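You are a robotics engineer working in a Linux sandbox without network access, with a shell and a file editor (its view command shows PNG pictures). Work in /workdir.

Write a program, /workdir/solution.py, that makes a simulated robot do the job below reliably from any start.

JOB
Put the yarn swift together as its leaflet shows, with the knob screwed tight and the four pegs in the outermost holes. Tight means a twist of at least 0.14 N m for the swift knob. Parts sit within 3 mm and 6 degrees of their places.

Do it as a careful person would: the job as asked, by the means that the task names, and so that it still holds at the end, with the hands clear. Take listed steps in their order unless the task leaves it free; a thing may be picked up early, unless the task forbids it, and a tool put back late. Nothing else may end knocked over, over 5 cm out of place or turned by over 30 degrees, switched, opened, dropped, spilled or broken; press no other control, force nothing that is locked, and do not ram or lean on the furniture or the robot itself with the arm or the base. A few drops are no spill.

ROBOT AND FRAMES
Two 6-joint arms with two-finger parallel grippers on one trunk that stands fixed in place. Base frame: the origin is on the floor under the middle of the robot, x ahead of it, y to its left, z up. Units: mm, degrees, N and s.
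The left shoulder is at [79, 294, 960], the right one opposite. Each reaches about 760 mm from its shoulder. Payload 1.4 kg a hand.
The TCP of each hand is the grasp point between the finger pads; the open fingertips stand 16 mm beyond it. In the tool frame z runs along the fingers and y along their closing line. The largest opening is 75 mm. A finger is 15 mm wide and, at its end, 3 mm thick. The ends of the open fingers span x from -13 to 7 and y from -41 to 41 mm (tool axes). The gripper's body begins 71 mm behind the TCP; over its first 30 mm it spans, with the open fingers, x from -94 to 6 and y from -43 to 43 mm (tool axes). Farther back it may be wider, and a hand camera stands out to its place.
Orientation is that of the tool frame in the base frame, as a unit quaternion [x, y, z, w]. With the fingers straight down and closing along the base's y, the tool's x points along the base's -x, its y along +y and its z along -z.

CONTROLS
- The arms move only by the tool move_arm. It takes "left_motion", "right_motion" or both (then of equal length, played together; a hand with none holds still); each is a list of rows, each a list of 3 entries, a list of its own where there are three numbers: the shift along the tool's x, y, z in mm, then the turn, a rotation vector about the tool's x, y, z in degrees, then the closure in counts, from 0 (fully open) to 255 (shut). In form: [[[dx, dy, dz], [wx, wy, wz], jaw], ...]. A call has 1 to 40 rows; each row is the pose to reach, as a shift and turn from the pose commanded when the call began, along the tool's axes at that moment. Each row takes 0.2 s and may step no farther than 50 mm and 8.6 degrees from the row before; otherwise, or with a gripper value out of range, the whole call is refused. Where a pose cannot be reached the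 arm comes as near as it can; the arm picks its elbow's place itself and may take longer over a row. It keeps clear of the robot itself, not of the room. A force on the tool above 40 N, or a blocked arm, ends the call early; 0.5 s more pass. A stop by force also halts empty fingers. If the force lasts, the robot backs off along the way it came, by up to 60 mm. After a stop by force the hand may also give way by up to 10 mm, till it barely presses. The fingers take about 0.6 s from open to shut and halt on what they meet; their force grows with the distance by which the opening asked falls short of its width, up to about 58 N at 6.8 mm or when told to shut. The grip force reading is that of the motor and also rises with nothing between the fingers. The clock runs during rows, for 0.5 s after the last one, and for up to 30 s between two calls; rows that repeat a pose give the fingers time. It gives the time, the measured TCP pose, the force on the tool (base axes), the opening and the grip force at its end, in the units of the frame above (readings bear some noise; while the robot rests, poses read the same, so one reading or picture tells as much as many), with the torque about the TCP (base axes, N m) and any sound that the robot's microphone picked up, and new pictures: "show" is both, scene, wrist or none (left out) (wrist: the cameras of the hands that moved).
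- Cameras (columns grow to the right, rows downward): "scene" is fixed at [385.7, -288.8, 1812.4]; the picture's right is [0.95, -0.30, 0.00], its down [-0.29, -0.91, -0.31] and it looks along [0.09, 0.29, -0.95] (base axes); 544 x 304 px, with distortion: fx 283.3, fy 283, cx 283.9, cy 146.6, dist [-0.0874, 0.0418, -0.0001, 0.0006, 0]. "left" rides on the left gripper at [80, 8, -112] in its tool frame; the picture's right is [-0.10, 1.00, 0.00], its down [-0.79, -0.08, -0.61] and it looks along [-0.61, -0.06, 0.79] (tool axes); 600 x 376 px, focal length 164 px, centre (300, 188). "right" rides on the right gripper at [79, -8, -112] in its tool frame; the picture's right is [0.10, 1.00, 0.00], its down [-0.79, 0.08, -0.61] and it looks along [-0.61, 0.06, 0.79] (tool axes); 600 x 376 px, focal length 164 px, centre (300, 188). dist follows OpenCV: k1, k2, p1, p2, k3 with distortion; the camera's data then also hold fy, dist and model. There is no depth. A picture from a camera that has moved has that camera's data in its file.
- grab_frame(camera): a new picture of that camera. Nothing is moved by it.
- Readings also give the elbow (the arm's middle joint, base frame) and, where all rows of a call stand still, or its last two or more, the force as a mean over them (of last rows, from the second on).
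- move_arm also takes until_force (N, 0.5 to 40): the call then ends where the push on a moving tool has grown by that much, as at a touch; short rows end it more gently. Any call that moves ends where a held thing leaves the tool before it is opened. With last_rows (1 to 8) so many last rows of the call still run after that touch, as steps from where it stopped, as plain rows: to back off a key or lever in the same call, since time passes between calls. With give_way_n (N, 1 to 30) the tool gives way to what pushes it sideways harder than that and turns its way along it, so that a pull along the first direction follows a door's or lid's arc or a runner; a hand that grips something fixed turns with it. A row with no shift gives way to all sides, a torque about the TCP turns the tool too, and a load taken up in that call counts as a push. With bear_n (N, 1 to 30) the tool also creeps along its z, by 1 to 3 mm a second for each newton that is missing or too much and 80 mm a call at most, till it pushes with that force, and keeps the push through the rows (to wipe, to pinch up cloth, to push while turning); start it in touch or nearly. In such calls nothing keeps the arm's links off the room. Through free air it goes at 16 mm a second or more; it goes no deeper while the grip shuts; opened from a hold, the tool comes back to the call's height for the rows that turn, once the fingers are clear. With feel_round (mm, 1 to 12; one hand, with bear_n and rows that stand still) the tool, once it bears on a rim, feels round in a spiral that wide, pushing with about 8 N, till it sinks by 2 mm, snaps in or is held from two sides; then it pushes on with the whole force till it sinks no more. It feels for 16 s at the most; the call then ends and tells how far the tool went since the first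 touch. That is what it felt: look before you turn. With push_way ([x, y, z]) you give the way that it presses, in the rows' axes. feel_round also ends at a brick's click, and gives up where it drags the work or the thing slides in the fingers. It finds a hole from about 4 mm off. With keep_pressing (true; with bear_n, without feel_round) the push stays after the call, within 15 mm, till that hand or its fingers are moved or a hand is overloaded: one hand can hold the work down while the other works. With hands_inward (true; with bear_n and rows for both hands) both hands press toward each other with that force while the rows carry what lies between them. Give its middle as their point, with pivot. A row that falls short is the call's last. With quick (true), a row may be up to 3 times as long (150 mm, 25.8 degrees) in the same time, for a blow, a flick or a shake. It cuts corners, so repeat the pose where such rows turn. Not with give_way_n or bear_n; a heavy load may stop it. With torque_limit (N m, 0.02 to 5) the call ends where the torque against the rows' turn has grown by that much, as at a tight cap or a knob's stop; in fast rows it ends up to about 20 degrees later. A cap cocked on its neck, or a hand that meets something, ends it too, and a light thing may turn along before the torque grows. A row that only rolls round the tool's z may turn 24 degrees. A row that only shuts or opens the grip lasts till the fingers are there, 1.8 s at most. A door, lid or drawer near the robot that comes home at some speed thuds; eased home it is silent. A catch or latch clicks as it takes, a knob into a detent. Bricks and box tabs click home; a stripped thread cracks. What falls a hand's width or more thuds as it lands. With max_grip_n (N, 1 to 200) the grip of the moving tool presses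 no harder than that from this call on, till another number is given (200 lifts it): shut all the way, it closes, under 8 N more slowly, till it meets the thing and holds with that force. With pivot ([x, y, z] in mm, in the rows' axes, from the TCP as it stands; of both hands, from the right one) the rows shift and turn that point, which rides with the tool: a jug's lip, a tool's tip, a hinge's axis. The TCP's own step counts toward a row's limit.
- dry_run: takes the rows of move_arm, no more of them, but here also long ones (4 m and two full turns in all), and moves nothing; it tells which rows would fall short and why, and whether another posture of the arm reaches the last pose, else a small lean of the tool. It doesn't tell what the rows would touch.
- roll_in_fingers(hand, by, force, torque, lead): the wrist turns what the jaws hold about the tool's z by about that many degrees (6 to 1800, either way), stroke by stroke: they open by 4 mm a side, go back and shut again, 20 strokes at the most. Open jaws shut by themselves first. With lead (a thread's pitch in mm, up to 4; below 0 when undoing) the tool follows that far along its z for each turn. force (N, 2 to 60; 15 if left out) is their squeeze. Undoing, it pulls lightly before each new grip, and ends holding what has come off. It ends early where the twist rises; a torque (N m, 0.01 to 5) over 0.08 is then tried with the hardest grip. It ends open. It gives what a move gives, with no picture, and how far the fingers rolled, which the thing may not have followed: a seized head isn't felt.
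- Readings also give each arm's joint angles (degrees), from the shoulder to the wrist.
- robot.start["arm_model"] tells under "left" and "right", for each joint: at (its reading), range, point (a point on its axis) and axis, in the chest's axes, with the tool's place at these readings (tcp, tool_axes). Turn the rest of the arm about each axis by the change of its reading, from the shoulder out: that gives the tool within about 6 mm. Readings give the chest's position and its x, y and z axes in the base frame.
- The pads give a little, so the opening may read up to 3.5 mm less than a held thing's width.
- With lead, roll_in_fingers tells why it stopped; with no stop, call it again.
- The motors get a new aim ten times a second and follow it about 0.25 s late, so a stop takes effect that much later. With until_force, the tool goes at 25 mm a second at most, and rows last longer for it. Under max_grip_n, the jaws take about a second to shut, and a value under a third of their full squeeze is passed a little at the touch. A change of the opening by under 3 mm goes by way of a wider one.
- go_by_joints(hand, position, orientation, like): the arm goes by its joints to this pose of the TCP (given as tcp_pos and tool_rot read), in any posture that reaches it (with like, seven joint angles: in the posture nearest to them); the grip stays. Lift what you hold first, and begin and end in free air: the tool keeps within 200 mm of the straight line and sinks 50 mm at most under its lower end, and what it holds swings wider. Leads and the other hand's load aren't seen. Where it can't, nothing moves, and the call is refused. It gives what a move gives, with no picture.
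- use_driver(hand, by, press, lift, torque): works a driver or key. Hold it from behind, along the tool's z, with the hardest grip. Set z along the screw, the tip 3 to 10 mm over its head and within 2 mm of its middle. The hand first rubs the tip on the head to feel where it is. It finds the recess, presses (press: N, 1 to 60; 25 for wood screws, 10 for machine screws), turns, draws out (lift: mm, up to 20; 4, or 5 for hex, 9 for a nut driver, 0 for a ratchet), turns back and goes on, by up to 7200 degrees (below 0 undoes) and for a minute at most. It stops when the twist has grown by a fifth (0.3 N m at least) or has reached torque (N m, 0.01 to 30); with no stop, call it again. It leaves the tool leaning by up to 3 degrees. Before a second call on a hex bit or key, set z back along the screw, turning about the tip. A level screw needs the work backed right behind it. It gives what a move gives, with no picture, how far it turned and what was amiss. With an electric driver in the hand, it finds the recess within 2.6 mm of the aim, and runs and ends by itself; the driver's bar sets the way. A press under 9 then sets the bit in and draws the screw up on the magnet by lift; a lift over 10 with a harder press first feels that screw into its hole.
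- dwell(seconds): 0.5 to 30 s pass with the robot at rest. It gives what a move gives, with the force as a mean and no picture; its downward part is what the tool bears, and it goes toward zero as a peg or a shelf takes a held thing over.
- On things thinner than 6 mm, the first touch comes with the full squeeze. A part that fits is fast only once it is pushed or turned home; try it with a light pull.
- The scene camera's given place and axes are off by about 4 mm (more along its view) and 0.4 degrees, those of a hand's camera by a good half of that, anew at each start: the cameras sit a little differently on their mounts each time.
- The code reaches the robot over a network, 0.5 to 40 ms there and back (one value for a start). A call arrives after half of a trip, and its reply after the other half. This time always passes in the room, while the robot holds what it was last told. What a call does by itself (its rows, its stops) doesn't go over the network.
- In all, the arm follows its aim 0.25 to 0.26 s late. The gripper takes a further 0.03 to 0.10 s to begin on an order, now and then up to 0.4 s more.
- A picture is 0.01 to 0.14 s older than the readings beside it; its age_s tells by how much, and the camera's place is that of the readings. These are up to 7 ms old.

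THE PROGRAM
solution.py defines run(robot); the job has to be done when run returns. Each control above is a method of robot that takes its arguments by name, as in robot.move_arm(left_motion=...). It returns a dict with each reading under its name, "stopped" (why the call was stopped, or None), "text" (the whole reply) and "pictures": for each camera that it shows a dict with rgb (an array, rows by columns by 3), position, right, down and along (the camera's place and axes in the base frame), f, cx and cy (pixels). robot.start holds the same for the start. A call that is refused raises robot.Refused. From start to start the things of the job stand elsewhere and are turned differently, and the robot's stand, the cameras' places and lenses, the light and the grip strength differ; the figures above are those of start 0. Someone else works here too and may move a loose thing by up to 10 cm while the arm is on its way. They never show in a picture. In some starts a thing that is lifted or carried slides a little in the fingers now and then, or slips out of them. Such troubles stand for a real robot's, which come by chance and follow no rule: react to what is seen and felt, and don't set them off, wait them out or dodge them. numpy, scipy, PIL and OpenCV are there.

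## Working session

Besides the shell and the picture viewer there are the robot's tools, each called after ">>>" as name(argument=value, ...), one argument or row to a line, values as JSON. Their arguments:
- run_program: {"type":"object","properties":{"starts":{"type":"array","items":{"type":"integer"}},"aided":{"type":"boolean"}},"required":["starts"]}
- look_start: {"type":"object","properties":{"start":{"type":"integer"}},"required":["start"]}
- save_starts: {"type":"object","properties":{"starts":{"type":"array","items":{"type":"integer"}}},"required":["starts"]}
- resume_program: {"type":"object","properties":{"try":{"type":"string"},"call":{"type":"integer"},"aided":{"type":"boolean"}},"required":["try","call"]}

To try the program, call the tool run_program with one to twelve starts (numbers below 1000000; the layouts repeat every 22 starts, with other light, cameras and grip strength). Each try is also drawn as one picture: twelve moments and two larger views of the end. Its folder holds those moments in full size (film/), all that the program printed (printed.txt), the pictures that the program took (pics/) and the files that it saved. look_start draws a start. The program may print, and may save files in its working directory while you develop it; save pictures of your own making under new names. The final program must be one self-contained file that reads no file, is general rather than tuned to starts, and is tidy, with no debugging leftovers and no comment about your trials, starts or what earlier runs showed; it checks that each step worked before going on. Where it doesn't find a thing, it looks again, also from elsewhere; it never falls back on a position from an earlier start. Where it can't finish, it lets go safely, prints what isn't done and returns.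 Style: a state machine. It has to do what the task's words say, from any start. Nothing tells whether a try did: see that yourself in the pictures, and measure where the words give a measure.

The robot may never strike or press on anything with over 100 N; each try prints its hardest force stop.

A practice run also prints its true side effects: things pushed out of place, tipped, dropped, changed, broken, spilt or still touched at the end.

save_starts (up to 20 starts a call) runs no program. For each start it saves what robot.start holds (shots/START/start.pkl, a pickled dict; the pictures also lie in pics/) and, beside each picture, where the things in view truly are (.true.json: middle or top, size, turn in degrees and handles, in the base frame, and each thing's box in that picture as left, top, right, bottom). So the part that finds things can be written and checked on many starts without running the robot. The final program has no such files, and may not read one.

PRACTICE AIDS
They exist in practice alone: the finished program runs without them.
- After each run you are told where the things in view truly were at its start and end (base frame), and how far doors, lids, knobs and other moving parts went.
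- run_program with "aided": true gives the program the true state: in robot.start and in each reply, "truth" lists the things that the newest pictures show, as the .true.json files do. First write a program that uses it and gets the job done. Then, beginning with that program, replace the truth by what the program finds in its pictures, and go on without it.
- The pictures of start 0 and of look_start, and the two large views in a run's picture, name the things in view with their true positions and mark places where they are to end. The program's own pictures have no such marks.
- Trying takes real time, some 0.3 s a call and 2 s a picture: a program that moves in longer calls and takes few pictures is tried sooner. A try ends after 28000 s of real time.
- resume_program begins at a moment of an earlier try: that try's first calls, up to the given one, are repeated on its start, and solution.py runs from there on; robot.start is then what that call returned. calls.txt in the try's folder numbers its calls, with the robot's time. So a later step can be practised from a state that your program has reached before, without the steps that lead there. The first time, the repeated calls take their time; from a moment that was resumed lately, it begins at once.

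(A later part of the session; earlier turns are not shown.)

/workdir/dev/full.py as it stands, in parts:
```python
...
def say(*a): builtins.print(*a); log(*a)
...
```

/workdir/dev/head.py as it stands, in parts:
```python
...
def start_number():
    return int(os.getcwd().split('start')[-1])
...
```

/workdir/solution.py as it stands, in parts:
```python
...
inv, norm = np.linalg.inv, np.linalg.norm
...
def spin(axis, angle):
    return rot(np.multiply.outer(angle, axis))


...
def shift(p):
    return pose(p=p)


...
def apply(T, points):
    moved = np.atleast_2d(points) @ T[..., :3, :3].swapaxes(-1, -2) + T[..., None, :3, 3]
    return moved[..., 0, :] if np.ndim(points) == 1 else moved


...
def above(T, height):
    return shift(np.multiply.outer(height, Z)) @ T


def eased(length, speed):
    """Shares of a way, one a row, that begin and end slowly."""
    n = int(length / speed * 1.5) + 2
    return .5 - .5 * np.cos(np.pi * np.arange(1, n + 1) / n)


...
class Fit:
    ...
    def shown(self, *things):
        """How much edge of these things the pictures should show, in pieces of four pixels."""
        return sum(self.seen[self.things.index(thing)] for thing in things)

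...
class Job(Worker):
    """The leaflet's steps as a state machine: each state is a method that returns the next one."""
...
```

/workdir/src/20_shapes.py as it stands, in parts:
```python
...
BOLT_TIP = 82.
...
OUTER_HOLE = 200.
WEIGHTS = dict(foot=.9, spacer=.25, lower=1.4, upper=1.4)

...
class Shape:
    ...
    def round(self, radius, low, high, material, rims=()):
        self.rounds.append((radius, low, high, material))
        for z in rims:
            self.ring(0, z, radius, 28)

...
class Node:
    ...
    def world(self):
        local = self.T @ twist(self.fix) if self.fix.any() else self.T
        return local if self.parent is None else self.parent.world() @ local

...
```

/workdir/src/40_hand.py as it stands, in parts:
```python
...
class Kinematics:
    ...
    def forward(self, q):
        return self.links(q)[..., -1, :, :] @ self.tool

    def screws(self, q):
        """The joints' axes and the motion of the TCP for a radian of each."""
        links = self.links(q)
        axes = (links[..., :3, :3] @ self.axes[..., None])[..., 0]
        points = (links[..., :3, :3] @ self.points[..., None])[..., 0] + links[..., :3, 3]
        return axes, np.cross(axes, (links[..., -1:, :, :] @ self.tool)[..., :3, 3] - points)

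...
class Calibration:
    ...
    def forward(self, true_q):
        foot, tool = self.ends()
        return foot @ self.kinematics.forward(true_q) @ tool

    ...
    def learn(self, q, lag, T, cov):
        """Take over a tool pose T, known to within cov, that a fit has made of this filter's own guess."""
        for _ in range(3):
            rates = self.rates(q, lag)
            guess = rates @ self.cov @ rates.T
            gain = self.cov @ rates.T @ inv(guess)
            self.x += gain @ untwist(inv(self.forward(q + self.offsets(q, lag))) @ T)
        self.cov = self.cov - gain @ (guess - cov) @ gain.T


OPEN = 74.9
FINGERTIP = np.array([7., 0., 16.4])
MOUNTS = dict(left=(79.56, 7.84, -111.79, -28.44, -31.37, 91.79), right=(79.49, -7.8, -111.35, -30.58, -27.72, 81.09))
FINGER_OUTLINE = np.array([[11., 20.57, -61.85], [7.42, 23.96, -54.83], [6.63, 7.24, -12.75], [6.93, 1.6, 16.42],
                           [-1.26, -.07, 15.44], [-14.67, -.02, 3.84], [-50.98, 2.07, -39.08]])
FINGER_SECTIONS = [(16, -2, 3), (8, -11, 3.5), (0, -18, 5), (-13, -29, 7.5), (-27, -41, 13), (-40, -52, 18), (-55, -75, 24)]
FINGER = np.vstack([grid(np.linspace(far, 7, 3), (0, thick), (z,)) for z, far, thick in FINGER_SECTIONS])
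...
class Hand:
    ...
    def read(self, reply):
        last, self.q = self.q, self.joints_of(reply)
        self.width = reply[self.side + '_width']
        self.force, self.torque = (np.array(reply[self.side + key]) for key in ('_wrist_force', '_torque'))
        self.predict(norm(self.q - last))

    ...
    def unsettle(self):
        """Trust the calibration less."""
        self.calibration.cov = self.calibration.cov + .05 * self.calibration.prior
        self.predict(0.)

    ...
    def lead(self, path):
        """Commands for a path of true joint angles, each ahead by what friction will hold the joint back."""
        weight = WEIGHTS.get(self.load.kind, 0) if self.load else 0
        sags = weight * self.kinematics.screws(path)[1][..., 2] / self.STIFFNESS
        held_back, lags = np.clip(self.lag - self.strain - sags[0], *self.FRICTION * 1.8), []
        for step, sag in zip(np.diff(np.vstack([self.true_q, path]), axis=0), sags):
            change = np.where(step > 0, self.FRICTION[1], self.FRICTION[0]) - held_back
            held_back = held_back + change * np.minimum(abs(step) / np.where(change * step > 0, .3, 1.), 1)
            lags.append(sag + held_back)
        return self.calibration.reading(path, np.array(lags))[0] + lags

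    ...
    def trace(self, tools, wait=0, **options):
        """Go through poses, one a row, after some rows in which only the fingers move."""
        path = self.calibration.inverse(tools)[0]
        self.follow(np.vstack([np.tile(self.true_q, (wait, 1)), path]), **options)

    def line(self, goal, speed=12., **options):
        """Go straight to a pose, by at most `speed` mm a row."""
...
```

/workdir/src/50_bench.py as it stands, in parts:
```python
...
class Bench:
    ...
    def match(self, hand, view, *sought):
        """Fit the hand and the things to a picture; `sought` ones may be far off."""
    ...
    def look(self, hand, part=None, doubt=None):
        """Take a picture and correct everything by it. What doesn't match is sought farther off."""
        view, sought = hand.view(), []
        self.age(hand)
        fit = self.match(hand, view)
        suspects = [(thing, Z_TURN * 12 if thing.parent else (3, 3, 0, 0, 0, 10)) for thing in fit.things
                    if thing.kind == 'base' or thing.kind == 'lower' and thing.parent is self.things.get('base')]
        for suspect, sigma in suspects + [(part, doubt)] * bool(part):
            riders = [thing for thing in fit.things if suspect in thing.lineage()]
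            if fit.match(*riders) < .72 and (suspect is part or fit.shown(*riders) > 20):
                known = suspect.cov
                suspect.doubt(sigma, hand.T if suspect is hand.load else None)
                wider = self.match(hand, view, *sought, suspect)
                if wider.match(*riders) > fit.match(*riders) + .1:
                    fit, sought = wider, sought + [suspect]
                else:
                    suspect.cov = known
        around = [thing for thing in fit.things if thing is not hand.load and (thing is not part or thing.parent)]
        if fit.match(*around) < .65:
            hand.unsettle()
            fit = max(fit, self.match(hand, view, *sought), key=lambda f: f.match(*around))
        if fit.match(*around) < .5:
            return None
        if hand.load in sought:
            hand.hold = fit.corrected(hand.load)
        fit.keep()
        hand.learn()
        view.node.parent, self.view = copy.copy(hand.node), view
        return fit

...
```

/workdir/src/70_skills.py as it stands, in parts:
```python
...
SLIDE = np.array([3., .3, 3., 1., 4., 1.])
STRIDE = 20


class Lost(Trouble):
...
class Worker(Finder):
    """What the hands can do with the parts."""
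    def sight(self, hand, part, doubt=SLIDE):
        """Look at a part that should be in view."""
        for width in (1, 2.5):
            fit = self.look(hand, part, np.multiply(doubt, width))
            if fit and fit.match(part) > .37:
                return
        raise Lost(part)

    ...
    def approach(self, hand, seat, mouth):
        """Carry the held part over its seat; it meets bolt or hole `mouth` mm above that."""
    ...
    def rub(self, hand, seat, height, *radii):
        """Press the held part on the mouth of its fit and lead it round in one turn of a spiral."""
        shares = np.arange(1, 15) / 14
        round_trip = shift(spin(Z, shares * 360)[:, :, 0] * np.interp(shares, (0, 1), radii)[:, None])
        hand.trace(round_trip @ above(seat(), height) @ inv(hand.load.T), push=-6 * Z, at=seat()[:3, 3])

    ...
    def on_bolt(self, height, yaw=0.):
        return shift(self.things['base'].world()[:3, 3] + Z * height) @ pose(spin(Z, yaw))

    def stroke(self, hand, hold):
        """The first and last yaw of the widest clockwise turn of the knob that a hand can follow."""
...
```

```bash
cd /workdir && cat src/80_job.py; cat dev/head.py dev/full.py dev/x18.py
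```

```text
# -------------------------------------------------------------------------------------- the job

STACK = dict(foot=0, spacer=20, lower=42, upper=42, washer=60, knob=72)
ANY_YAW = np.arange(0, 360, 15.)
EASY = 5.5
TRIES = 7


class Job(Worker):
    """The leaflet's steps as a state machine: each state is a method that returns the next one."""

    def __init__(self, robot):
        super().__init__(robot)
        self.done, self.failures, self.moves = set(), collections.Counter(), collections.Counter()
        self.step, self.trouble = 'survey', None
        self.plan = self.holder = self.place = None

    def run(self):
        state = self.begin
        while state:
            try:
                state = state()
            except (Trouble, self.robot.Refused) as trouble:
                self.trouble = trouble
                self.failures[self.step] += 1
                if state == self.give_up:
                    break
                state = self.recover if self.failures[self.step] < TRIES else self.give_up
        if self.left_to_do():
            print(f'Not done: {", ".join(self.left_to_do())}; {self.trouble}.')

    def left_to_do(self):
        return [step for step in ('survey', *STACK, 'tightening', *PEGS, 'inspection') if step not in self.done]

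    def mouth(self):
        """How far over its seat the present part meets the bolt or the hole."""
        return PIN if self.step in PEGS else BOLT_TIP - STACK[self.step]

    def seat(self):
        return self.holder.world() @ self.place

    def seats(self):
        """Where the present part may go: what it would ride on, its pose on that, and a cost."""
        base, lower, upper = (self.things[name] for name in ('base', 'lower', 'upper'))
        if self.step in PEGS:
            taken = [self.things[peg].world()[:3, 3] for peg in PEGS if peg in self.done]
            return [(arm, pose(spin(Z, yaw), (x, 0, arm.shape.height - PIN)), 0)
                    for arm in (lower, upper) for x in (-OUTER_HOLE, OUTER_HOLE) for yaw in ANY_YAW
                    if all(norm(apply(arm.world(), X * x) - place) > 20 for place in taken)]
        if self.step in ('foot', 'upper'):
            return [(base if self.step == 'foot' else lower, pose(spin(Z, yaw)), 0) for yaw in (90, 270)]
        if self.step == 'lower':
            aside = 105 if upper.world()[1, 3] > 0 else 75
            return [(base, inv(base.world()) @ self.on_bolt(STACK['lower'], yaw), abs(wrap(yaw - aside, 180)) / 5)
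                    for yaw in ANY_YAW if self.arms_clear(np.array([yaw]))]
        return [(base, pose(spin(Z, yaw), Z * STACK[self.step]), 0) for yaw in ANY_YAW]

    def arms_clear(self, yaws):
        """Whether the crossed arms pass everything that isn't part of the swift at these yaws."""
        base, arms = self.things['base'], [self.things['lower'], self.things['upper']]
        cross = self.on_bolt(STACK['lower'], np.r_[yaws, yaws + 90])
        own = [thing for thing in self.things.values() if base in thing.lineage()] + arms
        return self.gaps(apply(cross, SHAPES['lower'].hull()), own).min() > 6

    def planned(self):
        """Work out how to take the present part to a seat; tells whether there is a way."""
        holders, places, costs = zip(*self.seats())
        seats = np.array([holder.world() @ place for holder, place in zip(holders, places)])
        self.plan = self.best_plan(self.things[self.step], seats, self.mouth() + 10, np.array(costs))
        if self.plan:
            self.holder, self.place = holders[self.plan.seat], places[self.plan.seat]
        return self.plan is not None

    def skew(self):
        """By how much the arms have to turn to lie over the feet."""
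        return -wrap(bearing(self.things['lower'].T[:3, 0]), 90)

    def may_turn(self, angle):
        return self.arms_clear(bearing(self.things['lower'].world()[:3, 0]) + np.linspace(0, angle, 2 + int(abs(angle) / 3)))

    def turn_by(self, angle):
        lower = self.things['lower']
        for _ in range(6):
            before = bearing(lower.T[:3, 0])
            self.turn_arms(angle)
            angle -= wrap(bearing(lower.T[:3, 0]) - before)
            if abs(angle) < 8:
                return

    def regain(self, part):
        """Look for a lost part from above: first where it was, with what it rides on, then everywhere."""
        bottom = part.lineage()[-1]
        hand = self.hands[int(part.world()[1, 3] < 0)]
        riders = [thing for thing in self.things.values() if bottom in thing.lineage()]
        for _ in itertools.islice(self.overlook(hand), 1, 2):
            for sigma in ((6, 6, 0, 0, 0, 4), (35, 35, 0, 0, 0, 18)) if len(riders) > 1 else ():
                fit = self.look(hand, bottom, sigma)
                if fit and fit.match(*riders) > .6:
                    if fit.shown(part) < 5 or fit.match(part) > .35:
                        return
                    bottom = part
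                    break
        self.search(next(name for name, thing in self.things.items() if thing is bottom))

    # The states

    def begin(self):
        self.survey()
        self.done.add('survey')
        return self.choose

    def choose(self):
        """Go on with the first step that isn't done."""
        if not self.left_to_do():
            return self.withdraw
        self.step = self.left_to_do()[0]
        return dict(survey=self.begin, tightening=self.screw_down, inspection=self.inspect).get(self.step, self.fetch)

    def fetch(self):
        if self.step not in self.things:
            self.search(self.step)
        if not self.planned() or self.plan.cost > EASY and not self.moves[self.step]:
            return self.bring_in_reach
        self.pick(self.plan)
        return self.insert

    def bring_in_reach(self):
        """Turn the arms out of the way, or draw a far bar nearer."""
        lower, part, plan = self.things['lower'], self.things[self.step], self.plan
        self.moves[self.step] += 1
        if self.moves[self.step] < 6:
            now = lower.T
            for angle in sorted(self.skew() + np.arange(-90, 91, 22.5), key=lambda a: abs(a) - 40 * (a == self.skew())):
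                if 'lower' in self.done and abs(angle) > 8 and self.may_turn(angle):
                    lower.T = now @ pose(spin(Z, angle))
                    helps, lower.T = self.planned() and (plan is None or self.plan.cost < plan.cost - 3), now
                    if helps and (self.plan.cost < EASY or not part.shape.boxes):
                        self.turn_by(angle)
                        return self.fetch
            if part.shape.boxes and self.pull(part):
                return self.fetch
        if plan is None:
            raise Trouble(f'no hand can take the {self.step} to its place')
        return self.fetch

    def insert(self):
        hand = self.plan.hand
        if self.step in PEGS:
            self.plug(hand, self.seat, self.holder)
        elif self.step == 'knob':
            self.catch_thread(hand, self.mouth())
        else:
            self.thread(hand, self.seat, self.mouth())
            self.bed(hand, self.seat)
        self.let_go(hand, self.holder)
        return self.verify

    def verify(self):
        """See that the part sits where it belongs now that it is let go."""
        part, place = self.plan.part, self.place
        self.sight(self.plan.hand, part, (1, 1, 4, 1, 1, 2))
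        miss = part.T[:3, 3] - place[:3, 3]
        if self.step == 'knob':
            place = above(place, np.clip(miss[2], 0, self.mouth()))
        elif self.step == 'lower':
            place = pose(upright(part.T)[:3, :3], place[:3, 3])
        if norm(part.T[:3, 3] - place[:3, 3]) > 3.5 or lean(part.T) > 6:
            raise Trouble(f'the {self.step} does not sit right')
        part.put(self.holder.world() @ place, self.holder, (.6, .6, .3, *[.7 * (self.step in PEGS)] * 2, 0))
        self.done.add(self.step)
        return self.choose

    def screw_down(self):
        self.tighten()
        self.done.add('tightening')
        return self.choose

    def inspect(self):
        """Turn the arms over the feet and look the swift over from both sides."""
        for _ in range(4):
            if abs(self.skew()) < 2.5:
                break
            self.turn_arms(self.skew())
        views = [view for hand in self.hands for view in itertools.islice(self.overlook(hand), 1, 2)]
        fit = Fit(views, list(self.things.values()), (2,))
        for name in ('foot', 'lower', 'upper', 'knob', *PEGS):
            if fit.shown(self.things[name]) > 8 and fit.match(self.things[name]) < .3:
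                raise Trouble(f'the {name} does not show in its place')
        if abs(self.skew()) > 4:
            raise Trouble('the arms do not lie over the feet')
        self.done.add('inspection')
        return self.choose

    def recover(self):
        """After a trouble: go on with a part that is still held, else draw back and find what is lost."""
        lost = self.trouble.part if isinstance(self.trouble, Lost) else None
        for hand in self.hands:
            part = hand.load
            if part and hand.width < part.shape.width - 6:
                part.put(upright(above(part.world(), BOARD_TOP - part.world()[2, 3])), None, 0)
                hand.load, lost = None, part
            elif part and self.failures[self.step] % 2 and lost is None:
                return self.insert
            elif part:
                self.put_back(hand)
            self.back_off(hand)
        if lost:
            self.regain(lost)
        return self.choose

    def withdraw(self):
        for hand in self.hands:
            self.park(hand)

    def give_up(self):
        for hand in self.hands:
            if hand.load:
                self.put_back(hand)
            self.back_off(hand)
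        return self.withdraw()


def run(robot):
    Job(robot).run()
# ---- development harness (never part of the final file)
import pickle, json, os, io, sys, time
np.set_printoptions(linewidth=220, suppress=True, precision=2)
_G = globals()
class _P(pickle.Pickler):
    def persistent_id(self, o):
        if isinstance(o, type) and _G.get(o.__name__) is o and o.__module__ == _G['Node'].__module__: return ('cls', o.__name__)
        if isinstance(o, Rec): return ('robot',)
    def reducer_override(self, o):
        t = type(o)
        if _G.get(t.__name__) is t and t.__module__ == _G['Node'].__module__ and not isinstance(o, (Rec, BaseException)):
            return object.__new__, (t,), o.__dict__
        return NotImplemented
class _U(pickle.Unpickler):
    def persistent_load(self, p):
        return _G[p[1]] if p[0] == 'cls' else self.robot
def save_state(obj, name):
    with open(name, 'wb') as f: _P(f).dump(obj)
def load_state(name, robot):
    u = _U(open(name, 'rb')); u.robot = robot; return u.load()
def _pack(r):
    r = dict(r)
    r['pictures'] = {k: dict(p, rgb=cv2.imencode('.png', p['rgb'])[1]) for k, p in (r.get('pictures') or {}).items()}
    return r
def _unpack(r):
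    r = dict(r)
    r['pictures'] = {k: dict(p, rgb=cv2.imdecode(p['rgb'], 1)) for k, p in r['pictures'].items()}
    return r
class Rec:
    "records all replies; counts calls"
    def __init__(self, robot, n=0):
        self.r, self.start, self.Refused, self.n, self.last = robot, robot.start, robot.Refused, n, robot.start
        self.f = open('replies.pkl', 'wb'); pickle.dump((n, 'start', {}, _pack(robot.start)), self.f); self.truth = {}; self.spent = {}
    def __getattr__(self, name):
        def call(**kw):
            t0 = time.time(); r = getattr(self.r, name)(**kw); self.n += 1; self.last = r; self.spent[name] = self.spent.get(name, 0) + time.time() - t0
            pickle.dump((self.n, name, kw, _pack(r)), self.f); self.f.flush()
            for t in r.get('truth') or []: self.truth[t['name']] = t
            if r.get('stopped'): print('  STOP', self.n, r['text'][:300])
            return r
        return call
def read_replies(path):
    out = []
    with open(path, 'rb') as f:
        try:
            while True: out.append(pickle.load(f))
        except EOFError: return out
class Replay(Rec):
    class Refused(Exception): pass
    def __init__(self, path, n=0):
        self.log = {x[0]: x for x in read_replies(path)}; self.n = max(n, min(self.log)); self.start = self.last = _unpack(self.log[self.n][3]); self.truth = {}
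    def __getattr__(self, name):
        def call(**kw):
            self.n += 1
            if self.n not in self.log or self.log[self.n][1] != name: raise SystemExit(f'replay ends at {self.n} {name}')
            self.last = _unpack(self.log[self.n][3])
            for t in self.last.get('truth') or []: self.truth[t['name']] = t
            return self.last
        return call
def overlay(view, things, z=2):
    im = view.rgb.copy(); im[view.hidden > 0] *= .8
    im = cv2.resize(im.astype(np.uint8)[:, :, ::-1], None, fx=z, fy=z, interpolation=cv2.INTER_CUBIC)
    e = view.edges(things)
    if len(e['uv']):
        off, sc = view.measure(e, 2); good = ((abs(off) < 1) & (sc > .25)).any(1)
        for p, g in zip(e['uv'], good):
            cv2.circle(im, tuple(np.round(((p + .5) * z - .5) * 16).astype(int)), 9, (0, 255, 0) if g else (0, 0, 255), -1, cv2.LINE_AA, 4)
    return im
OVERLAY = [None]
def draw_fit(f):
    if OVERLAY[0] is not None:
        os.makedirs(OVERLAY[0][1], exist_ok=True)
        cv2.imwrite(f'{OVERLAY[0][1]}/{OVERLAY[0][0].n:04d}.jpg', overlay(f.views[-1], f.things)[::-1, ::-1], [1, 92])
_keep = Fit.keep
def _keep2(self):
    _keep(self)
    if not isinstance(self.views[0], FingerView): draw_fit(self)
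Fit.keep = _keep2
def true_things(s):
    T = {}
    for ss in (s % 22, s % 22 + 22):
        for c in ('scene', 'left', 'right'):
            p = f'/workdir/shots/{ss}/pics/000_{c}.true.json'
            if os.path.exists(p):
                for t in json.load(open(p))['things']: T.setdefault((t['name'], round(t['centre'][0]) if t['name'] == 'swift arm' else 0), t)
    return T
def things_from_truth(s):
    T = true_things(s)
    lo = min((t for t in T.values() if t['name'] == 'swift arm'), key=lambda t: t['centre'][0])
    c = np.array(lo['centre']) + [-65, -30, -9]; th = {}
    B = th['board'] = Node(pose(spin(Z, -90), c), None, 0, 'board')
    th['rack'] = Node(shift((-255, -50, 0)), B, 0, 'rack')
    th['base'] = Node(pose(spin(Z, -45), c + [-50, 0, 0]), None, ON_PLANE, 'base')
    th['lower'] = Node(pose(spin(Z, -90), c + [65, 30, 0]), None, ON_PLANE, 'lower')
    th['upper'] = Node(pose(spin(Z, -90), c + [126, -30, 0]), None, ON_PLANE, 'upper')
    for i in range(4): th[f'peg{i}'] = Node(shift((-180 - 50 * i, -50, 4)), B, (.3, .3, 0, 1, 1, 0), 'peg')
    for t in T.values():
        n = t['name'].split()[-1]
        if n in ('foot', 'spacer', 'washer', 'knob'):
            th[n] = Node(pose(spin(Z, t['yaw']), (*t['centre'][:2], t['centre'][2] - SHAPES[n].height / 2)), None, ON_PLANE if not t['tilt'] else (2, 2, 2, 15, 15, 1), n)
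    return th
def start_number():
    return int(os.getcwd().split('start')[-1])
def tw(T): return untwist(T).round(2)
import builtins, traceback
_LOG = open('log.txt', 'w')
def log(*a): builtins.print(*a, file=_LOG); _LOG.flush()
def say(*a): builtins.print(*a); log(*a)
def _true(self, part, c):
    ts = [t for t in self.robot.last.get('truth') or [] if t['name'].split()[-1] == part.kind or t['name'] == 'swift arm' and part.kind == ('upper' if t['tilt'] > 90 else 'lower')]
    if not ts: return ''
    t = min(ts, key=lambda t: norm(t['centre'] - c)); return f" TRUE d{(c - t['centre']).round(1)} y{t['yaw']:.0f} t{t['tilt']}"
LOOK = Bench.look
def _look(self, hand, part=None, *a, **kw):
    f = LOOK(self, hand, part, *a, **kw); fr = sys._getframe(1); part = part or hand.load
    if fr.f_code.co_name == 'sight': fr = fr.f_back
    o = f"{self.robot.n:4d} {hand.side[0]} {fr.f_code.co_name:9s} " + ('FAIL' if f is None else f'{f.match(*f.things):.2f}') + f" {hand.T[:3,3].round(0)} F{hand.force.round(0)} w{hand.width}"
    if part is not None and f is not None and part in f.things:
        W = part.world(); c = apply(W, Z * part.shape.height / 2)
        o += f" {part.kind} {f.match(part):.2f}/{f.shown(part):.0f} {c.round(1)} y{bearing(W[:3,0]):.1f} t{lean(W):.1f}" + _true(self, part, c)
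    if hand.load and fr.f_code.co_name != 'pick' and self.holder: o += f" miss{untwist(inv(self.holder.world()) @ hand.load.world() @ inv(self.place)).round(1)[3:]}{(apply(inv(self.holder.world()), hand.load.world()[:3,3]) - self.place[:3,3]).round(1)}"
    log(o); return f
Bench.look = _look
def desc(p):
    if p is None: return 'NONE'
    G=p.grasp; return f"{p.part.kind} {p.hand.side[0]} c{p.cost:4.1f} off{G[0,3]:4.0f} z{G[2,3]:.0f} pitch{np.degrees(np.arcsin(-G[2,0])):3.0f} roll{np.degrees(np.arcsin(G[2,1])):3.0f} seat{p.seat:2d}"
def _t(self): return self.robot.last.get('t') or self.robot.__dict__.get('tt', 0)
def _state(name):
    old = getattr(Job, name)
    def state(self):
        if name in ('choose', 'insert', 'recover'):
            v, t = self.view, self.trouble; self.view = None
            self.trouble = None; self.saved = (name, str(t), getattr(t, 'part', None)); save_state(self, f'state_{self.robot.n}.pkl'); self.view, self.trouble = v, t
        if name != 'choose': log(f'== {self.robot.n} t{_t(self)} {name} {self.step}')
        try: return old(self)
        except (Trouble, self.robot.Refused) as e:
            say(f'!! {self.robot.n} {self.step}/{name}: {str(e)[:150]}', [f.name for f in traceback.extract_tb(e.__traceback__)[2:5]]); raise
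        finally:
            if name == 'begin' and 'board' in self.things: log(report(self, start_number()))
    setattr(Job, name, state)
for _n in 'begin choose fetch bring_in_reach insert verify screw_down inspect recover withdraw give_up'.split(): _state(_n)
def _note(cls, name, f):
    old = getattr(cls, name)
    def m(self, *a, **k):
        r = old(self, *a, **k); log(f'{self.robot.n:4d}   {name}', f(self, r, *a)); return r
    setattr(cls, name, m)
_note(Job, 'planned', lambda s, r: desc(s.plan))
_note(Worker, 'rub', lambda s, r, h, seat, *a: f'{s.miss(h, seat)[:3].round(1)} F{h.force}')
_note(Worker, 'stroke', lambda s, r, *a: r) if 0 else 0
_note(Worker, 'turn_arms', lambda s, r, a: f"{a:.0f} skew {s.skew():.1f}")
_note(Finder, 'find', lambda s, r, n, *a: f"{n} {r} " + (f"{s.things[n].T[:3,3].round(0)} y{bearing(s.things[n].T[:3,0]):.0f} t{lean(s.things[n].T):.0f}" if r else ''))
_send = Hand.send
def send(self, *a, **k):
    _send(self, *a, **k); self.robot.tt = self.robot.last['t']; fr = sys._getframe(1)
    while fr.f_code.co_name in ('follow', 'trace', 'line', 'grip', 'rise'): fr = fr.f_back
    snd = [l for l in self.robot.last['text'].split('\n') if not l.startswith(('left', 'right', 'chest', 't:')) and l.strip()]
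    if snd: log(f'{self.robot.n:4d}   {fr.f_code.co_name} TEXT', str(snd)[:200])
    if fr.f_code.co_name == 'tighten' and 'push' not in k and self.width < 40: log(f'{self.robot.n:4d}   twist {self.torque[2]} F{self.force}')
Hand.send = send
def report(b, s):
    th = things_from_truth(s); B = b.things['board'].T; W = th['board'].T @ inv(B)
    o = f'board {(B[:2,3]-th["board"].T[:2,3]).round(0)} {bearing(B[:3,0])+90:.1f} '
    for n in BARS + DISCS:
        if n not in b.things: o += f'| {n} NONE '; continue
        if n not in th: o += f'| {n} ?? '; continue
        c = lambda T: apply(T, Z * min(SHAPES[n].height, 22) / 2)
        d = c(W @ b.things[n].world()) - c(th[n].world())
        if norm(d) > 2.5: o += f'| {n} {d.round(0)} '
        if lean(b.things[n].T) > 2: o += f'({n} {lean(b.things[n].T):.0f}) '
    return o
RESUME = None
_note(Worker, 'pull', lambda s, r, p: r)
def run(robot):
    if RESUME:
        path = RESUME[start_number()]
        n = int(path.split('_')[-1].split('.')[0]); robot = Rec(robot, n); b = load_state('/workdir/runs/' + path, robot)
        b.__dict__.setdefault('moves', collections.Counter())
        name, text, part = b.saved; b.trouble = Lost(part) if part else Trouble(text); b.begin = getattr(b, name)
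    else:
        robot = Rec(robot); b = Job(robot)
    OVERLAY[0] = (robot, 'ov'); t = time.time()
    b.run(); say('END', b.left_to_do(), dict(b.failures), f'real {time.time() - t:.0f} cpu {time.process_time():.0f}')
RESUME = {1: '033_start1/state_162.pkl', 2: '033_start2/state_101.pkl'}
_choose = Job.choose
Job.choose = lambda self: None if 'upper' in self.done else _choose(self)
def catch_thread(self, hand, mouth):
    knob = hand.load; first, last = self.stroke(hand, inv(knob.T)); say('span', first, last)
    def st(tag, seat):
        self.sight(hand, knob); return f' {tag} {(knob.world()[:3, 3] - seat()[:3, 3]).round(1)} F{hand.force.round(0)}'
    for y0, sweep, dither in ((first, 100, 0), (first, 100, 1.5), (first - 70, 100, 0), (first - 70, 40, 0), (first - 70, 40, 1.5), (first - 130, 40, 1.5), (first - 40, 15, 0), (first, 170, 0)):
        seat = lambda yaw=y0: self.on_bolt(BOLT_TIP - mouth, yaw)
        self.approach(hand, seat, mouth)
        hand.line(above(seat(), mouth - 5) @ inv(knob.T), 3)
        for radii in ((1, 3), (3, 0)): self.rub(hand, seat, mouth - 3, *radii)
        o = f'{self.robot.n} y{y0 - first:.0f} s{sweep} d{dither}' + st('rub', seat)
        sh = np.arange(1, max(sweep // 4, 12) + 1); wob = shift(spin(Z, sh * 45.)[:, :, 0] * dither * (sh < len(sh))[:, None])
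        turn = wob @ above(seat(y0 - sweep * sh / len(sh)), mouth - 4) @ inv(knob.T)
        hand.trace(turn, push=-4 * Z); o += st('turn', seat)
        hand.line(above(turn[-1], 2), 3, push=3 * Z); o += st('pull', seat)
        if self.miss(hand, seat)[2] < mouth - 1:
            o += ' CAUGHT'
            hand.trace(above(seat(np.linspace(y0 - sweep, y0 + 10, sweep // 7 + 4)), mouth - 2) @ inv(knob.T), push=2 * Z); o += st('undo', seat)
        say(o)
        if self.miss(hand, seat)[2] < mouth - 1: break
    raise SystemExit
Worker.catch_thread = catch_thread
_run = run
def run(robot):
    try: _run(robot)
    except SystemExit: pass
```

```bash
cd /workdir && python - <<'EOF'
import re
def sub(path, old, new):
    s = open(path).read(); assert s.count(old) == 1, (path, old, s.count(old)); open(path, 'w').write(s.replace(old, new))
sub('src/50_bench.py', """        if fit.match(*around) < .65:
            hand.unsettle()""", """        if fit.shown(*around) < 12:
            around = fit.things
        if fit.match(*around) < .65:
            hand.unsettle()""")
sub('src/40_hand.py', """        weight = WEIGHTS.get(self.load.kind, 0) if self.load else 0
        sags = weight * self.kinematics.screws(path)[1][..., 2] / self.STIFFNESS
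""", """        weight, middle = (WEIGHTS.get(self.load.kind, 0), apply(self.load.T, Z * 9)) if self.load else (0, np.zeros(3))
        axes, motions = self.kinematics.screws(path)
        levers = self.kinematics.forward(path)[:, None, :3, :3] @ middle
        sags = weight * (motions + np.cross(axes, levers))[..., 2] / self.STIFFNESS
""")
sub('src/20_shapes.py', "WEIGHTS = dict(foot=.9, spacer=.25, lower=1.4, upper=1.4)", "WEIGHTS = dict(foot=1.15, spacer=.25, lower=1.8, upper=1.8)")
sub('src/70_skills.py', """        for _ in range(3):
            self.approach(hand, seat, mouth)
            hand.line(above(seat(), mouth - 5) @ inv(knob.T), 3)
            for radii in ((1, 3), (3, 1)):
                self.rub(hand, seat, mouth - 3, *radii)
            sweep = min(first - last, 100)
            turn = above(seat(first - sweep * eased(sweep, 8)), mouth - 4) @ inv(knob.T)
            hand.trace(turn, push=-4 * Z)
            hand.line(above(turn[-1], 2), 3, push=3 * Z)
            self.sight(hand, knob)
            if self.miss(hand, seat)[2] < mouth - 1:
                hand.line(above(turn[-1], 1), 3)
                return
""", """        def sunk(depth):
            self.sight(hand, knob)
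            miss = self.miss(hand, seat)
            return miss[2] < mouth - depth and norm(miss[:2]) < 4

        for _ in range(3):
            self.approach(hand, seat, mouth)
            hand.line(above(seat(), mouth - 5) @ inv(knob.T), 3)
            for size in (2.5, 3.5, 4.5):
                if sunk(1.7):
                    break
                hand.trace(shift(size * ROSETTE) @ above(seat(), mouth - 4) @ inv(knob.T), push=-1.5 * Z)
            sweep = min(first - last, 100)
            turn = above(seat(first - sweep * eased(sweep, 8)), mouth - 4) @ inv(knob.T)
            hand.trace(turn, push=-4 * Z)
            hand.line(above(turn[-1], 2), 3, push=3 * Z)
            if sunk(1):
                hand.line(above(turn[-1], 1), 3)
                return
""")
sub('src/70_skills.py', "STRIDE = 20\n", """STRIDE = 20
ROSETTE = spin(Z, np.arange(1, 31) * 6.)[:, :, 0] * np.sin(np.arange(1, 31) * np.pi / 6)[:, None]
""")
EOF
cat > dev/x19.py <<'EOF'
RESUME = {1: '033_start1/state_162.pkl', 2: '033_start2/state_101.pkl'}
_choose = Job.choose
Job.choose = lambda self: None if 'upper' in self.done and start_number() == 2 else _choose(self)
def catch_thread(self, hand, mouth):
    knob = hand.load; first, last = self.stroke(hand, inv(knob.T)); say('span', first, last)
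    rng = np.random.default_rng(1)
    def st(tag, seat):
        self.sight(hand, knob); return f' {tag} {(knob.world()[:3, 3] - seat()[:3, 3]).round(1)} F{hand.force.round(0)}'
    for k in range(12):
        y0 = first - (0, 50, 100)[k % 3]
        seat = lambda yaw=y0: self.on_bolt(BOLT_TIP - mouth, yaw)
        self.approach(hand, seat, mouth)
        hand.line(above(seat(), mouth - 5) @ inv(knob.T), 3)
        o = f'{self.robot.n} y{y0 - first:.0f}' + st('set', seat)
        for size in (2.5, 3.5):
            if self.miss(hand, seat)[2] < mouth - 1.7 and size > 3: break
            hand.trace(shift(size * ROSETTE) @ above(seat(), mouth - 4) @ inv(knob.T), push=-1.5 * Z)
            o += st('ros', seat)
        say(o)
    raise SystemExit
Worker.catch_thread = catch_thread
_run = run
def run(robot):
    try: _run(robot)
    except SystemExit: pass
EOF
dev/mk dev/head.py dev/full.py dev/x19.py; python -c "import ast;ast.parse(open('solution.py').read())"; ls runs | tail -5
```

```text
032_start9
033_start1
033_start2
034_start2
035_start1
```

>>> resume_program(
  try="033_start1",
  call=162,
  aided=true,
)

```text
start 1: the program ran to its end; ended at 561 s after 134 calls; force stops 0; side effects: swift knob is still touched; picture: runs/036_start1/film.png
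truly, at the start (base frame, mm): cross foot middle [391.0, -382.0, 759.0], turned -104.0 degrees; nylon spacer middle [568.0, -408.0, 760.0], turned 27.0 degrees; wooden washer middle [631.0, -457.0, 755.0], turned -116.0 degrees; swift arm middle [587.0, -97.0, 758.0], turned -90.0 degrees; swift arm middle [648.0, -157.0, 758.0], turned -90.0 degrees; skein peg middle [472.0, 203.0, 816.0], turned -90.0 degrees; skein peg middle [472.0, 153.0, 816.0], turned -90.0 degrees; skein peg middle [472.0, 103.0, 816.0], turned -90.0 degrees; skein peg middle [472.0, 53.0, 816.0], turned -90.0 degrees; swift knob middle [536.0, -468.0, 759.0], turned 136.0 degrees; swift base middle [472.0, -127.0, 790.0], turned -45.0 degrees; blue parts board middle [522.0, -127.0, 754.0], turned -90.0 degrees
truly, at the end (base frame, mm): cross foot middle [451.0, -135.0, 759.0], turned 46.0 degrees; nylon spacer middle [451.0, -134.0, 780.0], turned 72.0 degrees; wooden washer middle [451.0, -135.0, 815.0], turned -91.0 degrees; swift arm middle [451.0, -135.0, 800.0], turned -75.0 degrees; swift arm middle [451.0, -135.0, 800.0], turned -165.0 degrees; skein peg middle [472.0, 203.0, 816.0], turned -90.0 degrees; skein peg middle [472.0, 153.0, 816.0], turned -90.0 degrees; skein peg middle [472.0, 103.0, 816.0], turned -90.0 degrees; skein peg middle [472.0, 53.0, 816.0], turned -90.0 degrees; swift knob middle [451.0, -135.0, 838.0], turned 163.0 degrees; swift base middle [451.0, -135.0, 790.0], turned -44.0 degrees; blue parts board middle [522.0, -127.0, 754.0], turned -90.0 degrees; yarn swift leaflet middle [835.0, -53.0, 873.0], turned -91.0 degrees
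span 126.99873421487987 -53.00126578512012
168 y0 set [1.  0.4 9.8] F[ 1. -1.  5.] ros [ 1.2  0.5 10. ] F[-5.  0.  1.] ros [1.3 0.8 9.9] F[-4. -1.  2.]
178 y-50 set [-0.9 -1.2  2.9] F[-2. -0.  2.] ros [-1.5 -1.7  3.3] F[-2. -0.  1.]
190 y-100 set [0.6 1.  8.6] F[ 0. -1.  4.] ros [2.2 0.2 5.8] F[-1. -1.  0.]
204 y0 set [2.  0.6 8.7] F[0. 1. 4.] ros [1.8 0.9 8.7] F[-1. -2.  3.] ros [1.7 1.6 8.9] F[-4. -1.  1.]
214 y-50 set [0.6 2.7 0.4] F[3. 2. 1.] ros [-1.1  0.9  2.6] F[-1. -1.  0.]
227 y-100 set [1.5 1.5 7.5] F[-1.  0.  3.] ros [3.6 1.1 5. ] F[-4. -2.  1.]
235 y0 set [ 0.8 -0.7  8.3] F[3. 0. 5.] ros [ 1.4 -1.   9. ] F[-6. -2.  1.] ros [1.  0.1 9.1] F[-6. -1.  2.]
245 y-50 set [0.5 1.6 6.4] F[ 0. -0.  1.] ros [0.6 1.9 5.8] F[-3. -1. -1.]
257 y-100 set [0.3 0.7 8.2] F[-0.  0.  3.] ros [1.6 0.2 5.8] F[-3. -1.  0.]
269 y0 set [1.8 0.7 8.8] F[-1. -0.  3.] ros [1.9 0.4 9. ] F[-2. -1.  2.] ros [2.  0.2 9. ] F[-4. -2.  1.]
279 y-50 set [0.2 1.7 6.4] F[ 0. -0.  1.] ros [0.2 1.8 6.4] F[-5. -1.  1.]
293 y-100 set [1.  0.2 6.2] F[0. 1. 2.] ros [ 0.7 -0.   6.1] F[-3. -1.  1.]
```

>>> resume_program(
  try="033_start2",
  call=101,
  aided=true,
)

```text
start 2: the program ran to its end; ended at 312 s after 69 calls; force stops 0; side effects: none; picture: runs/037_start2/film.png
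truly, at the start (base frame, mm): cross foot middle [472.0, -297.0, 759.0], turned -90.0 degrees; nylon spacer middle [470.0, -486.0, 751.0], turned 75.0 degrees; wooden washer middle [407.0, -216.0, 746.0], turned 119.0 degrees; swift arm middle [637.0, 3.0, 758.0], turned -90.0 degrees; swift arm middle [698.0, -57.0, 758.0], turned -90.0 degrees; skein peg middle [522.0, 303.0, 816.0], turned -90.0 degrees; skein peg middle [522.0, 253.0, 816.0], turned -90.0 degrees; skein peg middle [522.0, 203.0, 816.0], turned -90.0 degrees; skein peg middle [522.0, 153.0, 816.0], turned -90.0 degrees; swift knob middle [531.0, -154.0, 759.0], turned 151.0 degrees; swift base middle [522.0, -27.0, 790.0], turned -45.0 degrees; blue parts board middle [572.0, -27.0, 754.0], turned -90.0 degrees
truly, at the end (base frame, mm): cross foot middle [523.0, -27.0, 759.0], turned -135.0 degrees; nylon spacer middle [523.0, -26.0, 780.0], turned 137.0 degrees; wooden washer middle [407.0, -216.0, 746.0], turned 119.0 degrees; swift arm middle [522.0, -27.0, 800.0], turned -105.0 degrees; swift arm middle [523.0, -27.0, 800.0], turned 165.0 degrees; skein peg middle [522.0, 303.0, 816.0], turned -90.0 degrees; skein peg middle [522.0, 253.0, 816.0], turned -90.0 degrees; skein peg middle [522.0, 203.0, 816.0], turned -90.0 degrees; skein peg middle [522.0, 153.0, 816.0], turned -90.0 degrees; swift knob middle [531.0, -154.0, 759.0], turned 151.0 degrees; swift base middle [523.0, -27.0, 790.0], turned -45.0 degrees; blue parts board middle [572.0, -27.0, 754.0], turned -90.0 degrees; yarn swift leaflet middle [886.0, 32.0, 873.0], turned -79.0 degrees
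Not done: washer, knob, tightening, peg1, peg2, peg3, peg4, inspection; the foot is not where it was.
END ['washer', 'knob', 'tightening', 'peg1', 'peg2', 'peg3', 'peg4', 'inspection'] {'foot': 2} real 198 cpu 21
```

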